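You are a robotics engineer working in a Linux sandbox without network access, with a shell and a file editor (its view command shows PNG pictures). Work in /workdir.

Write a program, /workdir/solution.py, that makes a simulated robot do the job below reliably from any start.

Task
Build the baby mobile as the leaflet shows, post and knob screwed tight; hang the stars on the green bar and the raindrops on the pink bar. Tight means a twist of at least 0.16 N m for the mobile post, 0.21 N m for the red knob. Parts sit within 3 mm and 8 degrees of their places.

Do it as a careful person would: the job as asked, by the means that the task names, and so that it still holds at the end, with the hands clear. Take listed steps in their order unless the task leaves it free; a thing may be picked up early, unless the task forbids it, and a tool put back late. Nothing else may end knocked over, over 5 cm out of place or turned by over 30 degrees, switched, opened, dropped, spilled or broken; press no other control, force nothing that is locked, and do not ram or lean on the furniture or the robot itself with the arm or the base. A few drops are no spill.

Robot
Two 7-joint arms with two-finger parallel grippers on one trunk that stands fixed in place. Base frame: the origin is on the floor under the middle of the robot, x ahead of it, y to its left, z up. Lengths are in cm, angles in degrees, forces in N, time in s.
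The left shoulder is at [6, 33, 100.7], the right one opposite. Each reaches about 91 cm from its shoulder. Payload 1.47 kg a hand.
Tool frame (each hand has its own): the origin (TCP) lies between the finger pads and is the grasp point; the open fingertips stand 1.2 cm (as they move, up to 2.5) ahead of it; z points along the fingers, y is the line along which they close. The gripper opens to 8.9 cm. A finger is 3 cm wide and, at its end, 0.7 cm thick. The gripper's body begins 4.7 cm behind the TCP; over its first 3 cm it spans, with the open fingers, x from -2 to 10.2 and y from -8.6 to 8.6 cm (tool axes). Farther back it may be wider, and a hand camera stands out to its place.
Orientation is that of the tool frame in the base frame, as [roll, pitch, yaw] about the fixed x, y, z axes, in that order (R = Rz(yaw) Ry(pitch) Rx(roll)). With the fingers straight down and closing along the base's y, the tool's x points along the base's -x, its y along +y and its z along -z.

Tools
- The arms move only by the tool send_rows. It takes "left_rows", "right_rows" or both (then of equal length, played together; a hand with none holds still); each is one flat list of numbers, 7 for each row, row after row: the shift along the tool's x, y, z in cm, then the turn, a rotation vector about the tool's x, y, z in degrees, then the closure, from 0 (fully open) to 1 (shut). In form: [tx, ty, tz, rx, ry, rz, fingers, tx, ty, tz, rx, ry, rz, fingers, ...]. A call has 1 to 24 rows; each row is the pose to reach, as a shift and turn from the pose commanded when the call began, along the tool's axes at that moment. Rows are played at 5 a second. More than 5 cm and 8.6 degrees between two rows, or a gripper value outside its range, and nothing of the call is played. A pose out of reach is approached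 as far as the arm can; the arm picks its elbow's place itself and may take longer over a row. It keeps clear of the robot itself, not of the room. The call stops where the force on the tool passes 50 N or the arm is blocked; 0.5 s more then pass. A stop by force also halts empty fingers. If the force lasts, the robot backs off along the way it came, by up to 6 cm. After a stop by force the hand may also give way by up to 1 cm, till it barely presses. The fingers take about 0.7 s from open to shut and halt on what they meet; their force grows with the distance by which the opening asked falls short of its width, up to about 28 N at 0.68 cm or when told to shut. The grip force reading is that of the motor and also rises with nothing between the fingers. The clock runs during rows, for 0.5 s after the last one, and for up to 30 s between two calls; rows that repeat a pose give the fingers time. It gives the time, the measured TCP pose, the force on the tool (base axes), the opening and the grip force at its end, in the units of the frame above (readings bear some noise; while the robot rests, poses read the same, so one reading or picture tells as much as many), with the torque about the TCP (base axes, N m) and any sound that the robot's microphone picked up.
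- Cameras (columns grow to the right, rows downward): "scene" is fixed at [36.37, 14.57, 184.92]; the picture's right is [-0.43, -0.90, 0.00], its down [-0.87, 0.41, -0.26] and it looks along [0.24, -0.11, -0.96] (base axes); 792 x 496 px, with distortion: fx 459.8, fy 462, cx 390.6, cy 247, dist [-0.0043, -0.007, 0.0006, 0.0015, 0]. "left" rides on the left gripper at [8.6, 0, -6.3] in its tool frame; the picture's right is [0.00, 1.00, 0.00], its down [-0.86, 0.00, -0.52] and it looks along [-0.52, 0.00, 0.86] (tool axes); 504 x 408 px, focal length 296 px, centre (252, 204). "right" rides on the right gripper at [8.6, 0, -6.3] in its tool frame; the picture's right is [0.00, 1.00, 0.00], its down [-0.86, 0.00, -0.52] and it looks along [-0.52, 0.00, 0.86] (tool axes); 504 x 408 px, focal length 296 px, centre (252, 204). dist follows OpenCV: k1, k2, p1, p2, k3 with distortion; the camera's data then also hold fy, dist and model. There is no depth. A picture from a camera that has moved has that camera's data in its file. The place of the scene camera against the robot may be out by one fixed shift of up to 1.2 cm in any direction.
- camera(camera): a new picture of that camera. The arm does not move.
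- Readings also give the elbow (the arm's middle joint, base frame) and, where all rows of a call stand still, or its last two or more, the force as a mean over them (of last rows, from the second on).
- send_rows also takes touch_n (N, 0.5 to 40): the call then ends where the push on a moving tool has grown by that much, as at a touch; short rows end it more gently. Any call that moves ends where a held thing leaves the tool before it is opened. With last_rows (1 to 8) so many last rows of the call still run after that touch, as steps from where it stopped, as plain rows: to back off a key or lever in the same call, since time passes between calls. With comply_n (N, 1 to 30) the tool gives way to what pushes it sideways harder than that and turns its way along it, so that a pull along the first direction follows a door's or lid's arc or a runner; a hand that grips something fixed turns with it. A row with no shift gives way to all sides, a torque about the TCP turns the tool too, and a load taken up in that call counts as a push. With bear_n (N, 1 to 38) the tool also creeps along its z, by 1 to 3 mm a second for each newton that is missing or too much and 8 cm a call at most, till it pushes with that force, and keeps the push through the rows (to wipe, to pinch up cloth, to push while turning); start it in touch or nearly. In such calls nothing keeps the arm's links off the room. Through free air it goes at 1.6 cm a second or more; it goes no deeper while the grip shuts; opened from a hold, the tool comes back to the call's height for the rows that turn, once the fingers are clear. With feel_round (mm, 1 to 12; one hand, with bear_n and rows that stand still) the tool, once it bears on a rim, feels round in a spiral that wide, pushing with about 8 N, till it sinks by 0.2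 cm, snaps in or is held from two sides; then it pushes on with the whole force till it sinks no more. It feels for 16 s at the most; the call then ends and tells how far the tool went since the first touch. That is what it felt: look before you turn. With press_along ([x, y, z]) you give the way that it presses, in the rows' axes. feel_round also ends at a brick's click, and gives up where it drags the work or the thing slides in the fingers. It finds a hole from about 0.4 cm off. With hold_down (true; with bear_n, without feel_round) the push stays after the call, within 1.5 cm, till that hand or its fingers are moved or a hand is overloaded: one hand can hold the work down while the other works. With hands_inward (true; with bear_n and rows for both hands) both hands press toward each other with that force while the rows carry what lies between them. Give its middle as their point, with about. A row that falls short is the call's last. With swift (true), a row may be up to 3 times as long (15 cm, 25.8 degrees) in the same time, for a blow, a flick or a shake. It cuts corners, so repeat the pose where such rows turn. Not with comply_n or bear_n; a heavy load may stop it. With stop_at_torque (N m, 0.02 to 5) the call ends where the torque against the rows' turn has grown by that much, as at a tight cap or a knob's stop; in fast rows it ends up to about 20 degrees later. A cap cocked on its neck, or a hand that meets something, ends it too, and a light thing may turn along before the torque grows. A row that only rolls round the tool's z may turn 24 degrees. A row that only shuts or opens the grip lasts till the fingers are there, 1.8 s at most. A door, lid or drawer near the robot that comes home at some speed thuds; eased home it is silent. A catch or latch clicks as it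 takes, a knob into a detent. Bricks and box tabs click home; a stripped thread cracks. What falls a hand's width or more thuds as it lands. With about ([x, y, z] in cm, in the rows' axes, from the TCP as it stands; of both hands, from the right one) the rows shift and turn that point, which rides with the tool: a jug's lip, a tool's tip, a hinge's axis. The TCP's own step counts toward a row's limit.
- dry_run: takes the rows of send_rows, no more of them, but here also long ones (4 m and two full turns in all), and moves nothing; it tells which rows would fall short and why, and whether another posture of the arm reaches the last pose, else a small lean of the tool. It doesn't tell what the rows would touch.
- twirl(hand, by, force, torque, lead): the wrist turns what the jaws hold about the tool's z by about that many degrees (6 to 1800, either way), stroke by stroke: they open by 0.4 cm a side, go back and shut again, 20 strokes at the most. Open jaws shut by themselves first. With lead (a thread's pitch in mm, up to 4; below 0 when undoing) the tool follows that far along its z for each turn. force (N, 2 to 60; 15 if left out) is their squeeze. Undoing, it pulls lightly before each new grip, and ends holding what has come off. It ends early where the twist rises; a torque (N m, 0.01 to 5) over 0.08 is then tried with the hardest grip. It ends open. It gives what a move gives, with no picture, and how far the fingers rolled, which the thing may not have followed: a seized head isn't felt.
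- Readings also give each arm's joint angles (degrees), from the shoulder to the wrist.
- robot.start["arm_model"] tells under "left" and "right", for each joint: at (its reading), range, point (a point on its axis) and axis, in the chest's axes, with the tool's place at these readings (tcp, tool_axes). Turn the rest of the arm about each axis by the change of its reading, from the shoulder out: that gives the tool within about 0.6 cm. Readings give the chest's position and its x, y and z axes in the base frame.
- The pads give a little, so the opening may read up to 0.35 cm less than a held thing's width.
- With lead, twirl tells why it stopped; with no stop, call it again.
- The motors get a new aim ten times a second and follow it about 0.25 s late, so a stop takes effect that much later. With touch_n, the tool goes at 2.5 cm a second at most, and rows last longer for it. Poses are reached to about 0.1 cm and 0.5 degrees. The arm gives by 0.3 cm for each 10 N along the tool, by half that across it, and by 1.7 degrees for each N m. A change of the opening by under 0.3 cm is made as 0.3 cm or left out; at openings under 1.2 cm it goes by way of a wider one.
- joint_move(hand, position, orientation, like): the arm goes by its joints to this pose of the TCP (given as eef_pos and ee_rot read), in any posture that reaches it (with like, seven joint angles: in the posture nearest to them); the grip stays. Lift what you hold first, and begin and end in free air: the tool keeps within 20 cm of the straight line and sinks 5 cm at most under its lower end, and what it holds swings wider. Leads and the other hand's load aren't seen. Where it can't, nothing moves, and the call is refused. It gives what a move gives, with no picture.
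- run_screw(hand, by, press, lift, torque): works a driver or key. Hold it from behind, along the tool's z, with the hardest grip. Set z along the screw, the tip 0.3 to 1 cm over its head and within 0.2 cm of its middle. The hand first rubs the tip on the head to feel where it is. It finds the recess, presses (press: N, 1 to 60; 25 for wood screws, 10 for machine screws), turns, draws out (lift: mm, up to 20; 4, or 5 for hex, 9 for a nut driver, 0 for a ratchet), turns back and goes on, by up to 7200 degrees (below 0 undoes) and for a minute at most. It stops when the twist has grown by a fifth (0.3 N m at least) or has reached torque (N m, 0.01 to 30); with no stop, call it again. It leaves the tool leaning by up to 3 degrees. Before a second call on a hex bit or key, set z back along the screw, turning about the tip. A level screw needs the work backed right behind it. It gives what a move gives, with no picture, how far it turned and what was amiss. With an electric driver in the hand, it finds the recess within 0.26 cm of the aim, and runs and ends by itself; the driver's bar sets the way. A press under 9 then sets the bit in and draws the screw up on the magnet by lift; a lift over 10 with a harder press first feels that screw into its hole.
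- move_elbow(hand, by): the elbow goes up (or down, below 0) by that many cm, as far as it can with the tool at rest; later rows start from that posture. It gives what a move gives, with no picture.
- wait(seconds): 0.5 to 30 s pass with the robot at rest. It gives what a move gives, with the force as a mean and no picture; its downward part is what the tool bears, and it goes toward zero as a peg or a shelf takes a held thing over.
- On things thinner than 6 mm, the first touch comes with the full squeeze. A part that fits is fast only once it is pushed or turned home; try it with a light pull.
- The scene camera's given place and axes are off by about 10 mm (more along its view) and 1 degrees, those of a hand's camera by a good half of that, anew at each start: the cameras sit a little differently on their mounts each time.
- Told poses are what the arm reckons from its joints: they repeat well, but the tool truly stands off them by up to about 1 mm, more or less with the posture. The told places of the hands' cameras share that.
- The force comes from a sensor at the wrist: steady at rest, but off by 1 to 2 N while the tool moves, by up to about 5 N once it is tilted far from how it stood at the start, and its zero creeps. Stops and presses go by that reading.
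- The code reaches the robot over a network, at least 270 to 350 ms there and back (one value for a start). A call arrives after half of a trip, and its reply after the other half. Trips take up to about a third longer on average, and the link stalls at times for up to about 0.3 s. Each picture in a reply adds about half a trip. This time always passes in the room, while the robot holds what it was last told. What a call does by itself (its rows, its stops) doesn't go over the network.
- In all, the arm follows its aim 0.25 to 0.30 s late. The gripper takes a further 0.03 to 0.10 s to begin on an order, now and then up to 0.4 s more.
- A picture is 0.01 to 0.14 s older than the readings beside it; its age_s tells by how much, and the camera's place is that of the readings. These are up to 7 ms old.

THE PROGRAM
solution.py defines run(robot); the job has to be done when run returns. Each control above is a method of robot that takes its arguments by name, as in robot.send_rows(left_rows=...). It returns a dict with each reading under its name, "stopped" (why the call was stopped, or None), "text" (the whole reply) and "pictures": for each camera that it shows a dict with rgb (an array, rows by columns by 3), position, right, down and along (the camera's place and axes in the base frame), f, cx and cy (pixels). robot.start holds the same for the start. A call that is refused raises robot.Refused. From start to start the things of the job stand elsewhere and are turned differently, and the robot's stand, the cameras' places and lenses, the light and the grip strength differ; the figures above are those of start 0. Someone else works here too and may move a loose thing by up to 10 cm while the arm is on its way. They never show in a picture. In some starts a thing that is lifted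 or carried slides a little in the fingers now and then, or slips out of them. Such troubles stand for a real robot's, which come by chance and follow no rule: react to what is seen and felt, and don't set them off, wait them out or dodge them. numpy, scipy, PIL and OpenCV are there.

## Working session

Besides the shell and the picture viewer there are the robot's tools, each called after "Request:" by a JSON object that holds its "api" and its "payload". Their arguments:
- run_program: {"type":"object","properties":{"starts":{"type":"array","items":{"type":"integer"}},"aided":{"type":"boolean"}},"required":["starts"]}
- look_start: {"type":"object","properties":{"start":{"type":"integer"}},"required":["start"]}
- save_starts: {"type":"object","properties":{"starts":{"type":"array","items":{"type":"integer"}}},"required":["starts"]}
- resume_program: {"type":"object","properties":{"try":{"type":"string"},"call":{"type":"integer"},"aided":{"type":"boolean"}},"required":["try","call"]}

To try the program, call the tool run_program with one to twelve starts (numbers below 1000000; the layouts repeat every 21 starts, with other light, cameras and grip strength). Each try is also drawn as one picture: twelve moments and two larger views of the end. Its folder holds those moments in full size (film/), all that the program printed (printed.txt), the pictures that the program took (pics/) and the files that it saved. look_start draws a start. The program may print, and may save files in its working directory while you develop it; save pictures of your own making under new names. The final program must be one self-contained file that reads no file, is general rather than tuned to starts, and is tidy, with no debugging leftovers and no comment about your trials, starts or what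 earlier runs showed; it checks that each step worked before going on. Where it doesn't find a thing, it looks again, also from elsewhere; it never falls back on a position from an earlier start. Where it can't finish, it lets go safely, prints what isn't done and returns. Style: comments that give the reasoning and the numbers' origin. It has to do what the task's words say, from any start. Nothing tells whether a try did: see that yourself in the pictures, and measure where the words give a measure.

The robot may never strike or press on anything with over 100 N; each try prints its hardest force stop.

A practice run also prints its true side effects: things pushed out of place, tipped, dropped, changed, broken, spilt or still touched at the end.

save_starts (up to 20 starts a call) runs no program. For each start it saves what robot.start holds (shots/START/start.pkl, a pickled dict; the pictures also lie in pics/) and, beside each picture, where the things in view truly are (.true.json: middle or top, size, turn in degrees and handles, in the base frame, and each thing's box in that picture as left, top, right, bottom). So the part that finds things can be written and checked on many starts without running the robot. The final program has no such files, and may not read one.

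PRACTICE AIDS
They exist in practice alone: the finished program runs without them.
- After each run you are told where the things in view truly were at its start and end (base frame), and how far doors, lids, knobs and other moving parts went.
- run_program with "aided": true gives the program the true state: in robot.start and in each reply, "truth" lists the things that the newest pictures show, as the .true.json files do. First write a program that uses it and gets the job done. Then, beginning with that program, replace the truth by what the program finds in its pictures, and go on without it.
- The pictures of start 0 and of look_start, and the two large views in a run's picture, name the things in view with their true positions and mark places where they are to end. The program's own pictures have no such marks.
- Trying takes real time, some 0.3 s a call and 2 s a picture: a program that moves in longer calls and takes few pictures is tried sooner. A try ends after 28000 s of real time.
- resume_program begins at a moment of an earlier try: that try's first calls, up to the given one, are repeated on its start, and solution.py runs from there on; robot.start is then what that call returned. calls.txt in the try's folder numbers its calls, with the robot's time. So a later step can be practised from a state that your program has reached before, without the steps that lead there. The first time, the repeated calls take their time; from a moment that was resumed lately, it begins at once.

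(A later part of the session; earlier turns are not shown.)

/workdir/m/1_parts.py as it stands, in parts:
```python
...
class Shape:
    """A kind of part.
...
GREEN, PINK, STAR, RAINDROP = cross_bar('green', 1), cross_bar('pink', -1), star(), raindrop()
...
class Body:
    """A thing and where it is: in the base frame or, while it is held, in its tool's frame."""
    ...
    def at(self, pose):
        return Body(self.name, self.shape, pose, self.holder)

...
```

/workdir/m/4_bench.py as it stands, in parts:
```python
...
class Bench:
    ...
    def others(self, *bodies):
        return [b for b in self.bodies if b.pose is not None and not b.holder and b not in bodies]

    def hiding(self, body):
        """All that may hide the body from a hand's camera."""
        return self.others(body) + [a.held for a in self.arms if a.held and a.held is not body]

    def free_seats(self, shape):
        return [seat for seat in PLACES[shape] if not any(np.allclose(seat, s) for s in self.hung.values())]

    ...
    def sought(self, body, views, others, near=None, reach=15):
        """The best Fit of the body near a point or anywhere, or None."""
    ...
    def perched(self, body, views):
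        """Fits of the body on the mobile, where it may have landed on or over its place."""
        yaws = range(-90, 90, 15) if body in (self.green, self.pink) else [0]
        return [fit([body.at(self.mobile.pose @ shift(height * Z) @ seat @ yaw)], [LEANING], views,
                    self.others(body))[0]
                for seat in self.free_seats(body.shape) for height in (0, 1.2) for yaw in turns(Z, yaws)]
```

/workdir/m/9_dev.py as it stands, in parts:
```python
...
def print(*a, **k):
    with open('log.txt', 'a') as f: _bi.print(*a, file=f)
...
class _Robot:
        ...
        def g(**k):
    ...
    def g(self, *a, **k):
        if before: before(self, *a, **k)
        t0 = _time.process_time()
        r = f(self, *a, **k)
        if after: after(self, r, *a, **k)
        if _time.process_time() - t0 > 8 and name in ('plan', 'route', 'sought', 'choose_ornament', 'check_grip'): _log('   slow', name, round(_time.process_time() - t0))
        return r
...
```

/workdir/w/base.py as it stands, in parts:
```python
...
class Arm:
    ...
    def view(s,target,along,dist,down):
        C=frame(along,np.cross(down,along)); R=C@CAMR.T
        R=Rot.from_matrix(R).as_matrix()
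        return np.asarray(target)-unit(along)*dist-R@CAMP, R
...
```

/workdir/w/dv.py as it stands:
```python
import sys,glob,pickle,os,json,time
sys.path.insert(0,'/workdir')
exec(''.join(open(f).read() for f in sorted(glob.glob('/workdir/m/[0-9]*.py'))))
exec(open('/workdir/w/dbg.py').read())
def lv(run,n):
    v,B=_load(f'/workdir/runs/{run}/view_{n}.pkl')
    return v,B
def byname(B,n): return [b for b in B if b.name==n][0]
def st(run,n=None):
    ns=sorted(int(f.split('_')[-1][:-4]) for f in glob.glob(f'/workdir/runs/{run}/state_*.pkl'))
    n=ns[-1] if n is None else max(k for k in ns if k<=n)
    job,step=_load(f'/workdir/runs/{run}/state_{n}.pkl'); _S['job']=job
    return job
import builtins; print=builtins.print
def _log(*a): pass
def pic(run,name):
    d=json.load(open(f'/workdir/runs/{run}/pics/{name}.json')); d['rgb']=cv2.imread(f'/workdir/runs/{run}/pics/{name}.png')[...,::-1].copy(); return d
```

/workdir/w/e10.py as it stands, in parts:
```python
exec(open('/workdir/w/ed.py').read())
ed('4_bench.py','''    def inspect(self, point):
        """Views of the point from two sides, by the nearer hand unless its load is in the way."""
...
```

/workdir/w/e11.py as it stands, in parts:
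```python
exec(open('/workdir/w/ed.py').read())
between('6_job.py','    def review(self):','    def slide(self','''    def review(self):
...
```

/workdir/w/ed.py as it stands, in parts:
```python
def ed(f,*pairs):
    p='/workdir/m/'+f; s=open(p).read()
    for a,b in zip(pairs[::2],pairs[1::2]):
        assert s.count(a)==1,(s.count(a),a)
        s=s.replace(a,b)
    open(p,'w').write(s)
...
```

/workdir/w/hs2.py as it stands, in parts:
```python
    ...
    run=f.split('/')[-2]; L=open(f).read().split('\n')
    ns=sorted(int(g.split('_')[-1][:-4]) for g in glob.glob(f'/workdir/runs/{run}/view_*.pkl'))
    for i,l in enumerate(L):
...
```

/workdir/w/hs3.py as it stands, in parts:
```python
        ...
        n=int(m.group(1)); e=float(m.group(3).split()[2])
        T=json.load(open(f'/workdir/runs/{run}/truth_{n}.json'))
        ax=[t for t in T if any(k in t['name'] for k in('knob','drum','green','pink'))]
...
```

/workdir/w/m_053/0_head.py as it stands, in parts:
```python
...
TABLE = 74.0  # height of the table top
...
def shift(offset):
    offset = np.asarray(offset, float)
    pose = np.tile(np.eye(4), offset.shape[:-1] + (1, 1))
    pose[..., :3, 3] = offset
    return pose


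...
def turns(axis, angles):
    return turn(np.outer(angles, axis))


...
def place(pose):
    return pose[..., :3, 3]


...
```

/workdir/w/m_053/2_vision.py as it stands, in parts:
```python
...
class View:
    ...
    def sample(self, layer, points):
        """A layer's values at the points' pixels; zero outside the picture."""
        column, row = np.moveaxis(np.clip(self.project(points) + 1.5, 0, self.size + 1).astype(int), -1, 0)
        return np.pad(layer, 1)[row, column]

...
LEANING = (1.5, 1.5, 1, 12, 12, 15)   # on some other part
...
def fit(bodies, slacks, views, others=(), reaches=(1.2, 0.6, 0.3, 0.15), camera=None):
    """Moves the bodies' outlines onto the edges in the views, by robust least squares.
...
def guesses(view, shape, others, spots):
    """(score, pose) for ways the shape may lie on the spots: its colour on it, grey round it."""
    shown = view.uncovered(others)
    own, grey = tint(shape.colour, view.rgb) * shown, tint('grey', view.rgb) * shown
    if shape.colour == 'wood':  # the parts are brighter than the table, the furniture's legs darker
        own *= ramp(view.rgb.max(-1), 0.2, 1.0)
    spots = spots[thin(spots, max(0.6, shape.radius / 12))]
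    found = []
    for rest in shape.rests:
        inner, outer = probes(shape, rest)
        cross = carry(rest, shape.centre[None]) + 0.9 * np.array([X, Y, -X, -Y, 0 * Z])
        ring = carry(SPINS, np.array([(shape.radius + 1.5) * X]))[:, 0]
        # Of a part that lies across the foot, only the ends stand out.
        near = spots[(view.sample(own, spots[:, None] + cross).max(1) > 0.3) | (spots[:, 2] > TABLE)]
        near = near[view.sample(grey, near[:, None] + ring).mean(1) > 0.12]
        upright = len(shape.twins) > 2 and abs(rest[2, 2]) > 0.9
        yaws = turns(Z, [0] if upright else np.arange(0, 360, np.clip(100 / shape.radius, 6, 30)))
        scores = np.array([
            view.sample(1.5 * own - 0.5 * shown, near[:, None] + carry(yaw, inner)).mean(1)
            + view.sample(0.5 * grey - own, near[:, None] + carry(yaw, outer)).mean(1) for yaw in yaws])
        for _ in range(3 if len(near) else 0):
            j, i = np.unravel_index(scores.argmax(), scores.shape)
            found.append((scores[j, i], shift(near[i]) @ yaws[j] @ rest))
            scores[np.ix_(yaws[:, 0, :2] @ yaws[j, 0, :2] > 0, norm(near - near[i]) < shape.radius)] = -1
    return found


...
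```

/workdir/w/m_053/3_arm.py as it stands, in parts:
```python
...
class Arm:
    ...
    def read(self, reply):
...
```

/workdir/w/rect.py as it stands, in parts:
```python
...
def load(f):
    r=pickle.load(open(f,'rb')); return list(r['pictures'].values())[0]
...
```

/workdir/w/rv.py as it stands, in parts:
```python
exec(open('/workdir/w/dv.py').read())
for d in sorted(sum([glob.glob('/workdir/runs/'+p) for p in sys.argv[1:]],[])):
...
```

```bash
cd /workdir; awk '/^\[(1[0-9][0-9]|2[0-9][0-9]|3[0-4][0-9]) /' runs/053_start205/log.txt | cut -c1-190 | head -120
```

```text
[100 235s]   send {'touch_n': 3.0} stopped in row 12 (right hand): the force on the t [ 66.21 -35.44  77.06] [180.  -15.2  60. ] F [0.  0.4 0.3] T [0.   0.01 0.  ] h=-21.73
[104 240s]   believe raindrop True sup 0.96 n 198 [ 66.51 -34.93  74.75] [ 0.  -0.4 60. ]  err [-0.07 -0.01 -0.07] tyaw -30.0 ttilt 90
[104 240s] === STEP 4 screw post  0.16
[104 240s] start_post post 
[104 240s] move_aside post 
[104 240s] take left post 
[110 259s]   believe post True sup 0.97 n 207 [93.19 23.91 76.39] [179.9  86.4 -24.4]  err [0.12 0.1  0.09] tyaw 156.0 ttilt 94
[113 263s]   believe post True sup 0.98 n 402 [93.17 23.9  76.5 ] [-179.9   86.4  -24.3]  err [0.1  0.09 0.18] tyaw 156.0 ttilt 94
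[119 273s]   grip left True 2.48/2.5 28.4 [81.75 29.08 77.32] [179.6 -18.7 -24.3] F [ 0.  -0.1  0.2]
[122 276s] set_down left 
[123 280s] TROUBLE the post slipped out of the fingers < send < play < travel < go < set_down < move_aside < fetch < start_post < screw
[123 280s] withdraw left
[125 284s] withdraw right
[125 284s] === STEP 4 screw post  0.16
[125 284s] find post
[137 308s]   believe post True sup 0.97 n 329 [88.23 33.87 76.38] [-179.9   86.3    3.4]  err [0.18 0.11 0.05] tyaw -95.0 ttilt 94
[137 308s] start_post post 
[137 308s] move_aside post 
[137 308s] take left post 
[141 323s]   believe post True sup 0.97 n 180 [88.21 33.86 76.36] [-179.9   86.5    3.4]  err [0.15 0.09 0.07] tyaw -95.0 ttilt 94
[144 327s]   believe post True sup 0.98 n 366 [88.22 33.84 76.5 ] [-179.5   86.4    3.9]  err [0.17 0.08 0.17] tyaw -95.0 ttilt 94
[150 337s]   grip left True 2.48/2.5 27.7 [76.16 33.14 76.97] [-179.9   -3.6    3.5] F [-1.1 -0.2  0.7]
[153 341s] set_down left 
[157 350s]   believe post True sup 0.86 n 100 [12.08  0.01  1.2 ] [-16.  -89.7  16. ] held err [-0.08  0.16  0.06] tyaw 94.0 ttilt 1
[157 350s]   in hand [12.03  0.    1.23] [  0. -90.   0.] first [12.03  0.03  1.05] [-11.  -89.5  11.1] err [-0.09  0.18  0.11] tyaw 94.0 ttilt 1
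[159 356s]   send {'touch_n': 3.0} stopped in row 10 (left hand): the force on the to [61.92 51.06 86.19] [ -84.7   89.9 -144.5] F [-0.2 -0.3  0.7] T [0.11 0.03 0.08] h=-2.24
[163 361s]   believe post True sup 0.86 n 162 [62.54 49.87 73.97] [  0.1   0.1 -59.5]  err [-0.06  0.14 -0.03] tyaw 95.0 ttilt 0
[163 361s] take left post 
[166 369s]   believe post True sup 0.92 n 109 [62.63 49.89 74.  ] [  0.2   0.  -61.2]  err [-0.01  0.17  0.  ] tyaw 95.0 ttilt 0
[169 372s]   believe post True sup 0.95 n 286 [62.64 49.91 74.04] [  0.3   0.  -61.6]  err [-0.02  0.18  0.04] tyaw 95.0 ttilt 0
[175 382s]   grip left True 2.48/2.5 28.3 [62.55 49.81 92.46] [-179.9   -0.5   13.2] F [-0.3 -0.1 -0.3]
[178 385s]   send {} stopped in row 4 (left hand): the held thing left  [62.49 49.9  97.43] [-179.9   -0.6   13.2] F [-0.7 -0.1  0.3] T [ 0.02 -0.05  0.  ] h=2.61
[178 385s] TROUBLE the left arm did not arrive: stopped in row 4 (left hand): the held thing left the tool; the commanded pose is now the measured one < play < line < take < fetch < start_po
[178 385s] withdraw left
[179 388s] withdraw right
[179 388s] === STEP 4 screw post  0.16
[179 388s] find foot
[190 410s]   believe foot None
[198 426s]   believe foot None
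[204 436s]   believe foot None
[211 450s]   believe foot None
[218 463s]   believe foot True sup 0.94 n 245 [59.21  3.06 73.99] [-0.1  0.3 -1.6]  err [ 0.02  0.26 -0.06] tyaw -101.0 ttilt 0
[218 463s] start_post post 
[220 465s]   believe post True sup 0.65 n 95 [ 0.62 -0.01 19.93] [-177.9    0.4   75.1] held err [0.12 0.21 3.46] tyaw 119.0 ttilt 1
[220 465s]   in hand [ 0.64  0.   19.93] [-178.     0.4   75.1] first [-0.07 -0.01 18.42] [179.9  -0.   75. ] err [0.15 0.23 3.47] tyaw 119.0 ttilt 1
[220 465s]   fetched left goal tool [59.29  3.09 96.34] [179.9   2.  -16.6] in hand [ 0.64  0.   19.93] [-178.     0.4   75.1]
[220 465s] bring left 
[231 493s]   believe post False sup 0.41 n 43 [ 5.46  0.22 20.1 ] [-163.5    5.5   76. ] held err [ 3.07 -0.24  2.03] tyaw 144.0 ttilt 19
[231 493s]   in hand [ 0.64  0.   19.93] [-178.     0.4   75.1] first [-0.07 -0.01 18.42] [179.9  -0.   75. ] err [ 2.52 -1.97  2.77] tyaw 144.0 ttilt 19
[231 493s] TROUBLE the post sits oddly in the fingers < bring < start_post < screw
[231 493s] withdraw left
[232 504s] withdraw right
[232 504s] === STEP 4 screw post  0.16
[232 504s] start_post post 
[234 506s]   believe post True sup 0.60 n 61 [-0.54 -0.37 20.83] [177.9  -1.7  75. ] held err [-0.11 -1.44  2.49] tyaw 144.0 ttilt 7
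[234 506s]   in hand [-0.52 -0.36 20.83] [177.8  -1.7  74.9] first [-0.07 -0.01 18.42] [179.9  -0.   75. ] err [-0.09 -1.41  2.49] tyaw 144.0 ttilt 7
[234 506s]   fetched left goal tool [58.83  3.21 97.23] [178.9  -2.6 -16.7] in hand [-0.52 -0.36 20.83] [177.8  -1.7  74.9]
[234 506s] bring left 
[240 519s]   believe post True sup 0.73 n 62 [ 1.05 -0.46 22.43] [179.4  -1.6  74.9] held err [ 0.14 -0.13  0.93] tyaw 144.0 ttilt 10
[240 519s]   in hand [ 1.07 -0.45 22.42] [179.3  -1.6  74.8] first [-0.07 -0.01 18.42] [179.9  -0.   75. ] err [ 0.16 -0.1   0.93] tyaw 144.0 ttilt 10
[240 519s]   mobile [59.31  2.97 74.04] [ 0.   0.  -1.5] err [ 0.11  0.17 -0.01] tyaw -101.0 ttilt 0
[240 519s] lower left post  0.90
[244 529s]   send {'touch_n': 2.5} stopped in row 17 (left hand): the force on the to [58.69  1.58 99.79] [178.9  -1.1  71.1] F [-0.4 -0.1  0.8] T [ 0.   -0.06  0.  ] h=0.99
[245 534s]   send {'bear_n': 2.5}  [58.81  1.56 99.76] [178.7  -1.4  70.6] F [-0.9 -0.3  2.6] T [ 0.07 -0.01  0.01] h=0.96
[247 537s]   send {'touch_n': 2.5} stopped in row 4 (left hand): the force on the too [58.79  1.55 99.75] [178.6  -1.4  70.7] F [-0.3 -0.4  0.4] T [ 0.03 -0.06  0.01] h=0.96
[248 543s]   send {'bear_n': 2.5}  [58.7   1.61 99.77] [178.6  -1.   71.3] F [-0.7 -0.2  1.1] T [-0.01  0.01  0.01] h=0.96
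[250 546s]   send {'touch_n': 2.5} stopped in row 4 (left hand): the force on the too [58.73  1.59 99.77] [178.5  -1.   71.3] F [-0.3 -0.3  0.2] T [-0.01 -0.06  0.  ] h=0.96
[251 551s]   send {'bear_n': 2.5}  [58.79  1.53 99.71] [178.7  -1.1  71. ] F [-0.2 -0.4  2.3] T [ 0.06 -0.01  0.02] h=0.91
[253 554s]   send {'touch_n': 2.5} stopped in row 4 (left hand): the force on the too [58.79  1.56 99.7 ] [178.7  -1.1  71. ] F [-0.3 -0.4  0.6] T [-0.01 -0.07  0.01] h=0.90
[254 559s]   send {'bear_n': 5}  [59.48  4.58 99.68] [179.   -1.4 -89. ] F [0.  0.1 3.9] T [ 0.02 -0.12  0.05] h=0.89
[256 562s] tighten post 0.16
[267 576s]   believe post False sup 0.20 n 45 [59.42  3.44 77.52] [   0.4    0.4 -163.8]  err [-2.57  0.79  1.02] tyaw -16.0 ttilt 13
[267 576s] TROUBLE the post is not where it was < tighten < screw
[267 576s] withdraw left
[268 580s] withdraw right
[268 580s] === STEP 4 screw post  0.16
[268 580s] find foot
[280 602s]   believe foot True sup 0.98 n 243 [59.4   2.88 74.02] [0.5 0.3 0.9]  err [ 0.21  0.06 -0.03] tyaw -101.0 ttilt 0
[280 602s] find post
[284 609s]   believe post None
[292 624s]   believe post True sup 0.83 n 115 [61.82  1.11 75.91] [ 0.4 -1.4  1. ]  err [ 0.95  0.52 -0.49] tyaw -17.0 ttilt 0
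[292 624s] start_post post 
[292 624s] take left post 
[297 634s]   believe post True sup 0.60 n 16 [61.57  0.64 75.91] [ 0.5 -1.4  1.4]  err [ 0.69  0.04 -0.49] tyaw -17.0 ttilt 0
[297 634s]   believe green bar True sup 0.95 n 163 [54.99 30.83 74.81] [-0.  -0.  71.1]  err [0.09 0.23 0.  ] tyaw -109.0 ttilt 0
[300 640s]   believe post True sup 0.87 n 113 [60.71  0.55 76.49] [-0.2 -0.2  1.2]  err [0.07 0.09 0.09] tyaw -17.0 ttilt 0
[306 650s]   grip left True 2.48/2.5 28.0 [60.68  0.6  94.91] [179.9   0.  -29.2] F [-0.5 -0.4  0. ]
[311 655s]   believe post True sup 0.94 n 80 [ 0.07 -0.01 18.45] [179.8   0.3 -30. ] held err [0.13 0.08 0.16] tyaw -17.0 ttilt 0
[311 655s]   in hand [ 0.05  0.   18.42] [179.9   0.2 -30. ] first [ 0.08  0.01 18.45] [179.8   0.3 -30. ] err [0.13 0.08 0.19] tyaw -17.0 ttilt 0
[311 655s]   fetched left goal tool [59.42  2.86 94.82] [180.    0.2 -29.1] in hand [ 0.05  0.   18.42] [179.9   0.2 -30. ]
[311 655s] bring left 
[317 665s]   believe post True sup 0.92 n 90 [-0.05 -0.02 18.66] [-180.    0.  -30.] held err [0.   0.07 0.17] tyaw 81.0 ttilt 0
[317 665s]   in hand [ 0.05  0.   18.42] [179.9   0.2 -30. ] first [ 0.08  0.01 18.45] [179.8   0.3 -30. ] err [0.03 0.12 0.41] tyaw 81.0 ttilt 0
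[317 665s]   mobile [59.31  2.95 74.05] [0.  0.  1.2] err [0.11 0.15 0.  ] tyaw -101.0 ttilt 0
[317 665s] lower left post  0.90
[321 673s]   send {'touch_n': 2.5} stopped in row 17 (left hand): the force on the to [59.29  2.93 95.65] [-179.8    0.3   70.9] F [-3.1  0.   0.1] T [ 0.05 -0.06  0.04] h=0.83
[322 678s]   send {'bear_n': 5}  [59.29  2.95 95.59] [-179.5    0.   -89.4] F [-1.6 -0.9  3.8] T [0.06 0.01 0.06] h=0.77
[324 682s] tighten post 0.16
[333 693s]   believe post True sup 0.93 n 200 [59.4   2.9  76.99] [  0.2  -0.4 -59.4]  err [0.13 0.05 0.19] tyaw -79.0 ttilt 0
[338 701s]   grip left True 2.48/2.5 27.5 [59.3   2.95 95.41] [180.    0.1 110.9] F [0.8 0.2 0. ]
[339 702s]   send {'bear_n': 5}  [59.3   2.94 95.44] [180.    0.1 107. ] F [-1.7  1.1  5.6] T [0.09 0.05 0.05] 
[340 704s]   send {'bear_n': 5}  [59.3   2.94 95.44] [180.    0.1 103. ] F [-1.3  1.7  5.6] T [0.06 0.08 0.06] 
[341 705s]   send {'bear_n': 5}  [59.29  2.94 95.44] [180.    0.2  98.8] F [-1.   1.1  4.4] T [0.03 0.04 0.06] 
[342 706s]   send {'bear_n': 5}  [59.28  2.95 95.44] [179.9   0.2  94.8] F [-0.2  1.   5.2] T [0.09 0.03 0.06] 
[343 708s]   send {'bear_n': 5, 'stop_at_torque': 0.09}  [59.29  2.94 95.41] [-179.9    0.    35. ] F [-2.3  1.7  5.5] T [0.09 0.01 0.06] 
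[344 710s]   send {'bear_n': 5, 'stop_at_torque': 0.09}  [59.27  2.96 95.39] [-179.8   -0.1  -25.3] F [-1.5  1.4  4.4] T [ 0.09 -0.01  0.05] 
[345 711s]   send {'bear_n': 5, 'stop_at_torque': 0.09}  [59.31  2.98 95.34] [-179.8   -0.1  -85.2] F [-2.5  2.8  4.3] T [0.09 0.02 0.07] 
[346 713s]   send {'bear_n': 5, 'stop_at_torque': 0.09}  [59.32  2.98 95.31] [-179.8    0.1 -145.1] F [0.7 1.2 2.9] T [ 0.11 -0.13  0.06] 
```

```bash
cd /workdir; grep -l "nowhere to be seen" runs/0[345]*/log.txt | while read f; do echo $f $(grep -c "TROUBLE.*nowhere" $f) $(grep "TROUBLE.*nowhere" $f | head -1 | cut -c1-80) $(grep -c "Not done" $f) views $(ls $(dirname $f) | grep -c view_); done; echo; for b in 044 045 046 047 048 049 050 053; do echo $b $(ls -d runs/${b}_* | wc -l) fails: $(grep -l "Not done" runs/${b}_*/log.txt 2>/dev/null); done
```

```text
runs/049_start182/log.txt 14 [1171 2235s] TROUBLE the star is nowhere to be seen < find < locate_both < hang 1 views 0
runs/049_start187/log.txt 12 [598 1178s] TROUBLE the knob is nowhere to be seen < find < locate_both < screw 1 views 0
runs/049_start188/log.txt 14 [878 1617s] TROUBLE the raindrop is nowhere to be seen < find < locate_both < ha 1 views 0
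runs/050_start193/log.txt 15 [544 1048s] TROUBLE the knob is nowhere to be seen < find < locate_both < screw 1 views 466
runs/050_start196/log.txt 14 [190 444s] TROUBLE the post is nowhere to be seen < find < locate_both < screw 1 views 417
runs/053_start205/log.txt 2 [1161 2225s] TROUBLE the raindrop is nowhere to be seen < find < locate_both < h 0 views 228

044 1 fails:
045 1 fails:
046 12 fails: runs/046_start162/log.txt runs/046_start165/log.txt
047 1 fails: runs/047_start162/log.txt
048 1 fails:
049 12 fails: runs/049_start182/log.txt runs/049_start187/log.txt runs/049_start188/log.txt
050 12 fails: runs/050_start193/log.txt runs/050_start196/log.txt runs/050_start199/log.txt
053 12 fails:
```

```bash
cd /workdir; for r in 046_start162 046_start165 049_start182 049_start187 049_start188 050_start193; do echo == $r; grep -E "TROUBLE|SOUND" runs/$r/log.txt | cut -c1-170 | awk '!/nowhere/ || c++<1' | head -8; done; python w/slips.py 2>&1 | tail -50
```

```text
== 046_start162
[92 219s] TROUBLE the pink bar slipped out of the fingers < send < play < travel < go < set_down < move_aside < clear_away < make_room
[137 316s] TROUBLE the post slipped out of the fingers < send < play < travel < go < set_down < move_aside < fetch < start_thread < screw
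[401 767s] TROUBLE the pink bar slipped out of the fingers < send < play < travel < go < bring < stack
[471 911s] TROUBLE the knob slipped out of the fingers < send < play < line < take < move_aside < fetch < start_thread < screw
[507 1001s]    SOUND ['heard: thud']
[507 1001s] TROUBLE the knob slipped out of the fingers < send < play < travel < go < set_down < move_aside < fetch < start_thread < screw
[509 1005s] TROUBLE the left arm has no free way < travel < park < find < locate_both < screw
[510 1022s] TROUBLE the left arm has no free way < travel < park < find < locate_both < screw
== 046_start165
[94 232s]    SOUND ['heard: thud']
[94 232s] TROUBLE the post slipped out of the fingers < send < play < travel < go < set_down < move_aside < fetch < start_thread < screw
[105 256s] TROUBLE the post is out of reach < free < free < move_aside < fetch < start_thread < screw
[124 314s] TROUBLE the post is out of reach < free < free < move_aside < fetch < start_thread < screw
[125 336s] TROUBLE the post is out of reach < free < free < move_aside < fetch < start_thread < screw
[125 336s] TROUBLE the post is out of reach < free < free < move_aside < fetch < start_thread < screw
[143 401s] TROUBLE the post is out of reach < free < free < move_aside < fetch < start_thread < screw
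[144 421s] TROUBLE the post is out of reach < free < free < move_aside < fetch < start_thread < screw
== 049_start182
[362 706s] TROUBLE the drum slipped out of the fingers < send < play < travel < go < set_down < move_aside < fetch < stack
[393 767s] TROUBLE the drum slipped out of the fingers < send < play < travel < go < bring < stack
[581 1129s] TROUBLE the knob slipped out of the fingers < send < play < travel < go < bring < start_thread < screw
[636 1236s]    SOUND ['heard: thud']
[636 1236s] TROUBLE the knob slipped out of the fingers < send < play < travel < go < bring < start_thread < screw
[1060 2000s]    SOUND ['heard: thud']
[1060 2000s] TROUBLE the star slipped out of the fingers < send < play < travel < go < bring < hang
[1061 2002s]    SOUND ['heard: thud, thud']
== 049_start187
[131 302s] TROUBLE the knob slipped out of the fingers < send < feel < set_down < move_aside < clear_away < make_room
[344 656s]    SOUND ['heard: thud']
[344 656s] TROUBLE the pink bar slipped out of the fingers < send < play < travel < go < bring < stack
[410 784s] TROUBLE the knob cannot be taken as planned < take < move_aside < fetch < start_thread < screw
[442 854s] TROUBLE the knob cannot be taken as planned < take < move_aside < fetch < start_thread < screw
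[510 989s]    SOUND ['heard: thud']
[510 989s] TROUBLE the knob slipped out of the fingers < send < play < travel < go < bring < start_thread < screw
[511 990s]    SOUND ['heard: thud, thud']
== 049_start188
[760 1369s]    SOUND ['heard: thud']
[760 1369s] TROUBLE the raindrop slipped out of the fingers < send < play < travel < go < bring < hang
[761 1370s]    SOUND ['heard: thud, thud']
[878 1617s] TROUBLE the raindrop is nowhere to be seen < find < locate_both < hang
== 050_start193
[71 178s] TROUBLE the green bar slipped out of the fingers < send < play < travel < go < set_down < move_aside < clear_away < place_foot
[178 396s] TROUBLE the knob slipped out of the fingers < send < play < travel < go < set_down < move_aside < clear_away < make_room
[179 397s]    SOUND ['heard: thud, thud']
[544 1048s] TROUBLE the knob is nowhere to be seen < find < locate_both < screw
post      h   3.9 053_start205  123 at [76. 36.] edge -27 mob 37 moved [ 1. -3.] dt 7 go set_down < move_aside < f
post      h   4.0 053_start206   72 at [80. 11.] edge -31 mob 19 moved [ 2. -7.] dt 7 go set_down < move_aside < f
post      h   5.0 032_start123  143 at [62. 50.] edge -13 mob 47 moved [0. 1.] dt 3 line < take < move_aside < f
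post      h   5.0 041_start137  176 at [60. 53.] edge -6 mob 54 moved [-0.  0.] dt 4 line < take < move_aside < f
post      h   5.1 053_start206  125 at [60. 55.] edge -12 mob 50 moved [-0.  0.] dt 4 line < take < move_aside < f
post      h   5.1 046_start162  137 at [79. 31.] edge -30 mob 31 moved [-0.  0.] dt 4 go set_down < move_aside < f
post      h   5.1 046_start171  136 at [62. 25.] edge -14 mob 28 moved [-0.  0.] dt 3 line < take < move_aside < f
post      h   5.3 050_start196   93 at [60. 15.] edge -11 mob 5 moved None dt 10 go set_down < move_aside < f
post      h   6.8 046_start165   94 at [83. 17.] edge -35 mob 28 moved [ 8. -2.] dt 7 go set_down < move_aside < f
post      h   7.3 032_start112   71 at [60. 16.] edge -11 mob 22 moved [ 3. -1.] dt 5 go set_down < move_aside < c
post      h   8.0 041_start137  127 at [83. 23.] edge -34 mob 36 moved [ 6. -6.] dt 7 go set_down < move_aside < f
post      h   8.1 041_start137  240 at [60. 41.] edge -11 mob 43 moved [0. 8.] dt 15 go bring < start_thread < sc
raindrop  h   3.5 050_start200  882 at [ 58. -31.] edge -10 mob 31 moved [ 1. -2.] dt 8 go bring < hang
raindrop  h   4.7 049_start179  962 at [ 73. -23.] edge -25 mob 27 moved [ 0. -0.] dt 4 line < take < fetch < hang
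raindrop  h   4.9 043_start160  967 at [ 72. -30.] edge -23 mob 32 moved [2. 0.] dt 4 line < take < fetch < hang
raindrop  h   4.9 046_start164 1052 at [53. -1.] edge -4 mob 15 moved [ 1. -2.] dt 8 go bring < hang
raindrop  h   4.9 053_start202  974 at [ 72. -30.] edge -23 mob 32 moved [0. 0.] dt 4 line < take < fetch < hang
raindrop  h   4.9 032_start112  771 at [ 55. -36.] edge -6 mob 37 moved [ 0. -0.] dt 4 line < take < fetch < hang
raindrop  h  10.7 049_start188  760 at [ 54. -13.] edge -5 mob 21 moved None dt 9 go bring < hang
raindrop  h  11.8 049_start180  905 at [ 59. -26.] edge -5 mob 43 moved [ 5. -4.] dt 9 go bring < hang
raindrop  h  12.5 053_start205 1013 at [ 63. -13.] edge -14 mob 16 moved [3. 7.] dt 12 go bring < hang
raindrop  h  14.2 042_start138 1081 at [66. -2.] edge -13 mob 16 moved [-4. -5.] dt 17 go bring < hang
raindrop  h  14.8 046_start161 1079 at [ 59. -21.] edge -11 mob 19 moved [-3.  8.] dt 11 go bring < hang
raindrop  h  15.4 030_start101 1029 at [ 60. -11.] edge -11 mob 16 moved [5. 6.] dt 26 line < settle < hang
raindrop  h  15.4 053_start207  899 at [ 68. -11.] edge -19 mob 16 moved [11.  6.] dt 21 line < settle < hang
raindrop  h  15.4 046_start167  829 at [ 64. -10.] edge -15 mob 16 moved [-9.  5.] dt 11 go bring < hang
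raindrop  h  15.4 043_start153  799 at [57. -7.] edge -8 mob 16 moved [-2.  6.] dt 17 go bring < hang
drum      h   3.0 050_start191  222 at [75.  4.] edge -17 mob 19 moved [4. 6.] dt 6 go set_down < move_aside < c
drum      h   3.5 046_start161  150 at [76. -2.] edge -28 mob 20 moved [ 3. -7.] dt 7 go set_down < move_aside < c
drum      h   4.1 049_start183  173 at [81. 22.] edge -32 mob 25 moved [ 2. -7.] dt 7 go set_down < move_aside < c
drum      h   4.5 053_start203  156 at [66. 14.] edge -17 mob 19 moved [ 4. -5.] dt 8 go set_down < move_aside < c
drum      h   4.8 049_start182  362 at [65. 23.] edge -17 mob 26 moved [-0. -1.] dt 26 go set_down < move_aside < f
drum      h  10.8 053_start206  374 at [68. 23.] edge -20 mob 19 moved [-0.  4.] dt 8 go bring < stack
drum      h  11.4 049_start182  393 at [64. 15.] edge -16 mob 19 moved [1. 4.] dt 9 go bring < stack
drum      h  12.4 049_start179  318 at [67. 17.] edge -18 mob 20 moved [1. 4.] dt 10 go bring < stack
star      h   4.1 053_start208  733 at [ 66. -19.] edge -17 mob 25 moved [ 2. -2.] dt 7 go bring < hang
star      h   4.7 053_start206  966 at [ 59. -11.] edge -10 mob 16 moved [ 0. -0.] dt 4 line < take < fetch < hang
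star      h   4.9 042_start138  865 at [ 63. -17.] edge -10 mob 32 moved [3. 1.] dt 17 go set_down < move_aside < f
star      h   4.9 050_start200  668 at [ 59. -22.] edge -11 mob 22 moved [ 1. -0.] dt 4 line < take < fetch < hang
star      h   4.9 030_start101  721 at [ 59. -11.] edge -11 mob 17 moved [0. 0.] dt 4 line < take < fetch < hang
star      h   4.9 050_start195  617 at [ 57. -17.] edge -8 mob 27 moved [0. 0.] dt 4 line < take < fetch < hang
star      h   5.0 032_start112  587 at [ 72. -31.] edge -23 mob 35 moved [ 1. -0.] dt 22 go set_down < move_aside < f
star      h   5.0 049_start183  779 at [ 59. -10.] edge -10 mob 17 moved [ 5. -0.] dt 4 line < take < fetch < hang
star      h   8.4 049_start179  774 at [ 64. -32.] edge -16 mob 32 moved [  8. -10.] dt 8 go bring < hang
star      h   9.5 053_start202  685 at [ 63. -19.] edge -15 mob 18 moved [-3.  3.] dt 9 go bring < hang
star      h  11.7 032_start119  681 at [ 57. -19.] edge -8 mob 20 moved [-5.  7.] dt 10 go bring < hang
star      h  12.9 032_start119  713 at [ 58. -21.] edge -9 mob 21 moved [-5.  3.] dt 10 go bring < hang
star      h  15.5 049_start182 1060 at [ 58. -19.] edge -9 mob 17 moved None dt 11 go bring < hang
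star      h  16.7 043_start153  652 at [61. -5.] edge -12 mob 14 moved [-4. -8.] dt 25 feel < hang
star      h  17.6 049_start180  739 at [60.  1.] edge -7 mob 16 moved [11. -5.] dt 23 go bring < hang
```

```bash
cd /workdir; cat > w/e12.py <<'E'
exec(open('/workdir/w/ed.py').read())
ed('4_bench.py','''        """Fits of the body on the mobile, where it may have landed on or over its place."""
        yaws = range(-90, 90, 15) if body in (self.green, self.pink) else [0]
        return [fit([body.at(self.mobile.pose @ shift(height * Z) @ seat @ yaw)], [LEANING], views,
                    self.others(body))[0]
                for seat in self.free_seats(body.shape) for height in (0, 1.2) for yaw in turns(Z, yaws)]''','''        """Fits of the body on the mobile: it may have landed on or over its place, or on the foot."""
        mobile, yaws = self.mobile, range(-90, 90, 15) if body in (self.green, self.pink) else [0]
        fits = [fit([body.at(mobile.pose @ shift(height * Z) @ seat @ yaw)], [LEANING], views, self.others(body))[0]
                for seat in self.free_seats(body.shape) for height in (0, 1.2) for yaw in turns(Z, yaws)]
        if body is not self.post:  # only its colour is like the foot's
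            footless = Body('mobile', Shape('wood', mobile.shape.pieces[1:]), mobile.pose)
            fits.append(self.sought(body, views, [footless, *self.others(body, mobile)], place(mobile.pose)))
        return fits''')
ed('2_vision.py','''        near = near[view.sample(grey, near[:, None] + ring).mean(1) > 0.12]
''','''        near = near[(view.sample(grey, near[:, None] + ring).mean(1) > 0.12) | (near[:, 2] > TABLE)]
''')
E
python w/e12.py; ./mk.sh; cat > w/t205.py <<'E'
exec(open('/workdir/w/dv.py').read())
run='053_start205'
ns=sorted(int(g.split('_')[-1][:-4]) for g in glob.glob(f'/workdir/runs/{run}/view_*.pkl'))
L=open(f'/workdir/runs/{run}/log.txt').read()
import re
ends=[int(m) for m in re.findall(r'\[(\d+) \d+s\]   believe raindrop (?:None|True)',L) if 1020<int(m)<1304 and int(m) in ns and not 1027<int(m)<1066]
for n in ends:
    job=st(run,n); body=[b for b in job.bodies if b.shape is RAINDROP and not b.sure][0]
    views=[lv(run,k)[0] for k in ns[ns.index(n)-1:ns.index(n)+1]]
    T=[t for t in json.load(open(f'/workdir/runs/{run}/truth_{n}.json')) if 'rain' in t['name'] and t['centre'][2]<80 and t['centre'][1]>-20]
    t0=time.time()
    a=job.sought(body,views,job.hiding(body)); t1=time.time(); b=job.perched(body,views)[-1]
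    f=lambda r: 'None' if r is None else f'sup {r.support:.2f} w {r.worth:.1f} {np.round(r.body.middle,1)}'
    print(n,[t['centre'] for t in T],f(a),'|',f(b),round(t1-t0),round(time.time()-t1),flush=True)
E
OMP_NUM_THREADS=1 timeout 550 python w/t205.py
```

```text
2592 solution.py
1026 [[64.9, -3.5, 77.1]] sup 0.73 w 2.7 [65.4 -5.9 76.9] | sup 0.56 w 1.0 [65.6 -1.5 74.8] 1 1
1077 [[64.9, -3.5, 77.1]] None | sup 0.91 w 11.0 [64.9 -3.4 77.1] 3 3
1083 [[64.9, -3.5, 77.1]] None | None 1 1
1089 [[64.9, -3.5, 77.1]] None | None 1 1
1095 [[64.9, -3.5, 77.1]] None | None 2 2
1101 [[64.9, -3.5, 77.1]] None | sup 0.85 w 6.1 [65.  -3.3 76.2] 2 1
1112 [[64.9, -3.5, 77.1]] sup 0.46 w 0.8 [65.8 -3.2 76.2] | None 3 3
1121 [[64.9, -3.5, 77.1]] None | None 2 2
1128 [[64.9, -3.5, 77.1]] None | None 1 1
1134 [[64.9, -3.5, 77.1]] None | None 1 1
1140 [[64.9, -3.5, 77.1]] None | None 1 1
1147 [[64.9, -3.5, 77.1]] None | None 1 1
1154 [[64.9, -3.5, 77.1]] None | None 1 1
1161 [[64.9, -3.5, 77.1]] None | None 1 1
1185 [[64.9, -3.5, 77.1]] None | sup 0.91 w 11.0 [64.9 -3.4 77.1] 3 2
1191 [[64.9, -3.5, 77.1]] None | None 1 1
1197 [[64.9, -3.5, 77.1]] None | None 1 1
1203 [[64.9, -3.5, 77.1]] None | None 2 1
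1209 [[64.9, -3.5, 77.1]] None | sup 0.88 w 7.1 [65.  -3.3 76.2] 2 2
1220 [[64.9, -3.5, 77.1]] None | None 3 3
1228 [[64.9, -3.5, 77.1]] None | sup 0.87 w 7.5 [65.  -3.3 77.2] 2 2
1235 [[64.9, -3.5, 77.1]] sup 0.64 w 0.8 [66.2 -5.3 76.2] | sup 0.61 w 0.8 [68.  -8.5 74.8] 2 2
1241 [[64.9, -3.5, 77.1]] None | None 2 1
1247 [[64.9, -3.5, 77.1]] None | None 1 1
1253 [[64.9, -3.5, 77.1]] None | None 1 1
1260 [[64.9, -3.5, 77.1]] None | None 1 1
1269 [[64.9, -3.5, 77.1]] None | None 1 1
1279 [[64.9, -3.5, 77.1]] None | sup 0.92 w 11.5 [64.9 -3.4 77.2] 3 3
1285 [[64.9, -3.5, 77.1]] None | None 1 1
1291 [[64.9, -3.5, 77.1]] None | None 1 1
1297 [[64.9, -3.5, 77.1]] None | None 2 2
1303 [[64.9, -3.5, 77.1]] sup 0.86 w 6.0 [64.9 -3.2 76.1] | sup 0.83 w 5.5 [65.  -3.3 76.2] 2 2
```

```bash
cd /workdir; cat mk.sh; cat w/cfg.json; wc -l m/*.py; df -h . | tail -1; ls runs | tail -20
```

```text
#!/bin/bash
# mk.sh [final]
cd /workdir
if [ "$1" = final ]; then cat m/[0-8]*.py > solution.py; else cat m/[0-9]*.py > solution.py; fi
OMP_NUM_THREADS=1 python -c "import solution" && wc -l solution.py
{"views": 1, "resume": ["/workdir/runs/053_start203/state_1143.pkl", "/workdir/runs/053_start206/state_1201.pkl", "/workdir/runs/053_start209/state_903.pkl", "/workdir/runs/053_start211/state_876.pkl"]}   121 m/0_head.py
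   283 m/1_parts.py
   434 m/2_vision.py
   384 m/3_arm.py
   255 m/4_bench.py
   395 m/5_handle.py
   589 m/6_job.py
   131 m/9_dev.py
  2592 total
/dev/vda        252G   38G   45G  46% /
050_start197
050_start198
050_start199
050_start200
051_start196
052_start195
053_start201
053_start202
053_start203
053_start204
053_start205
053_start206
053_start207
053_start208
053_start209
053_start210
053_start211
053_start212
054_start203
055_start209
```

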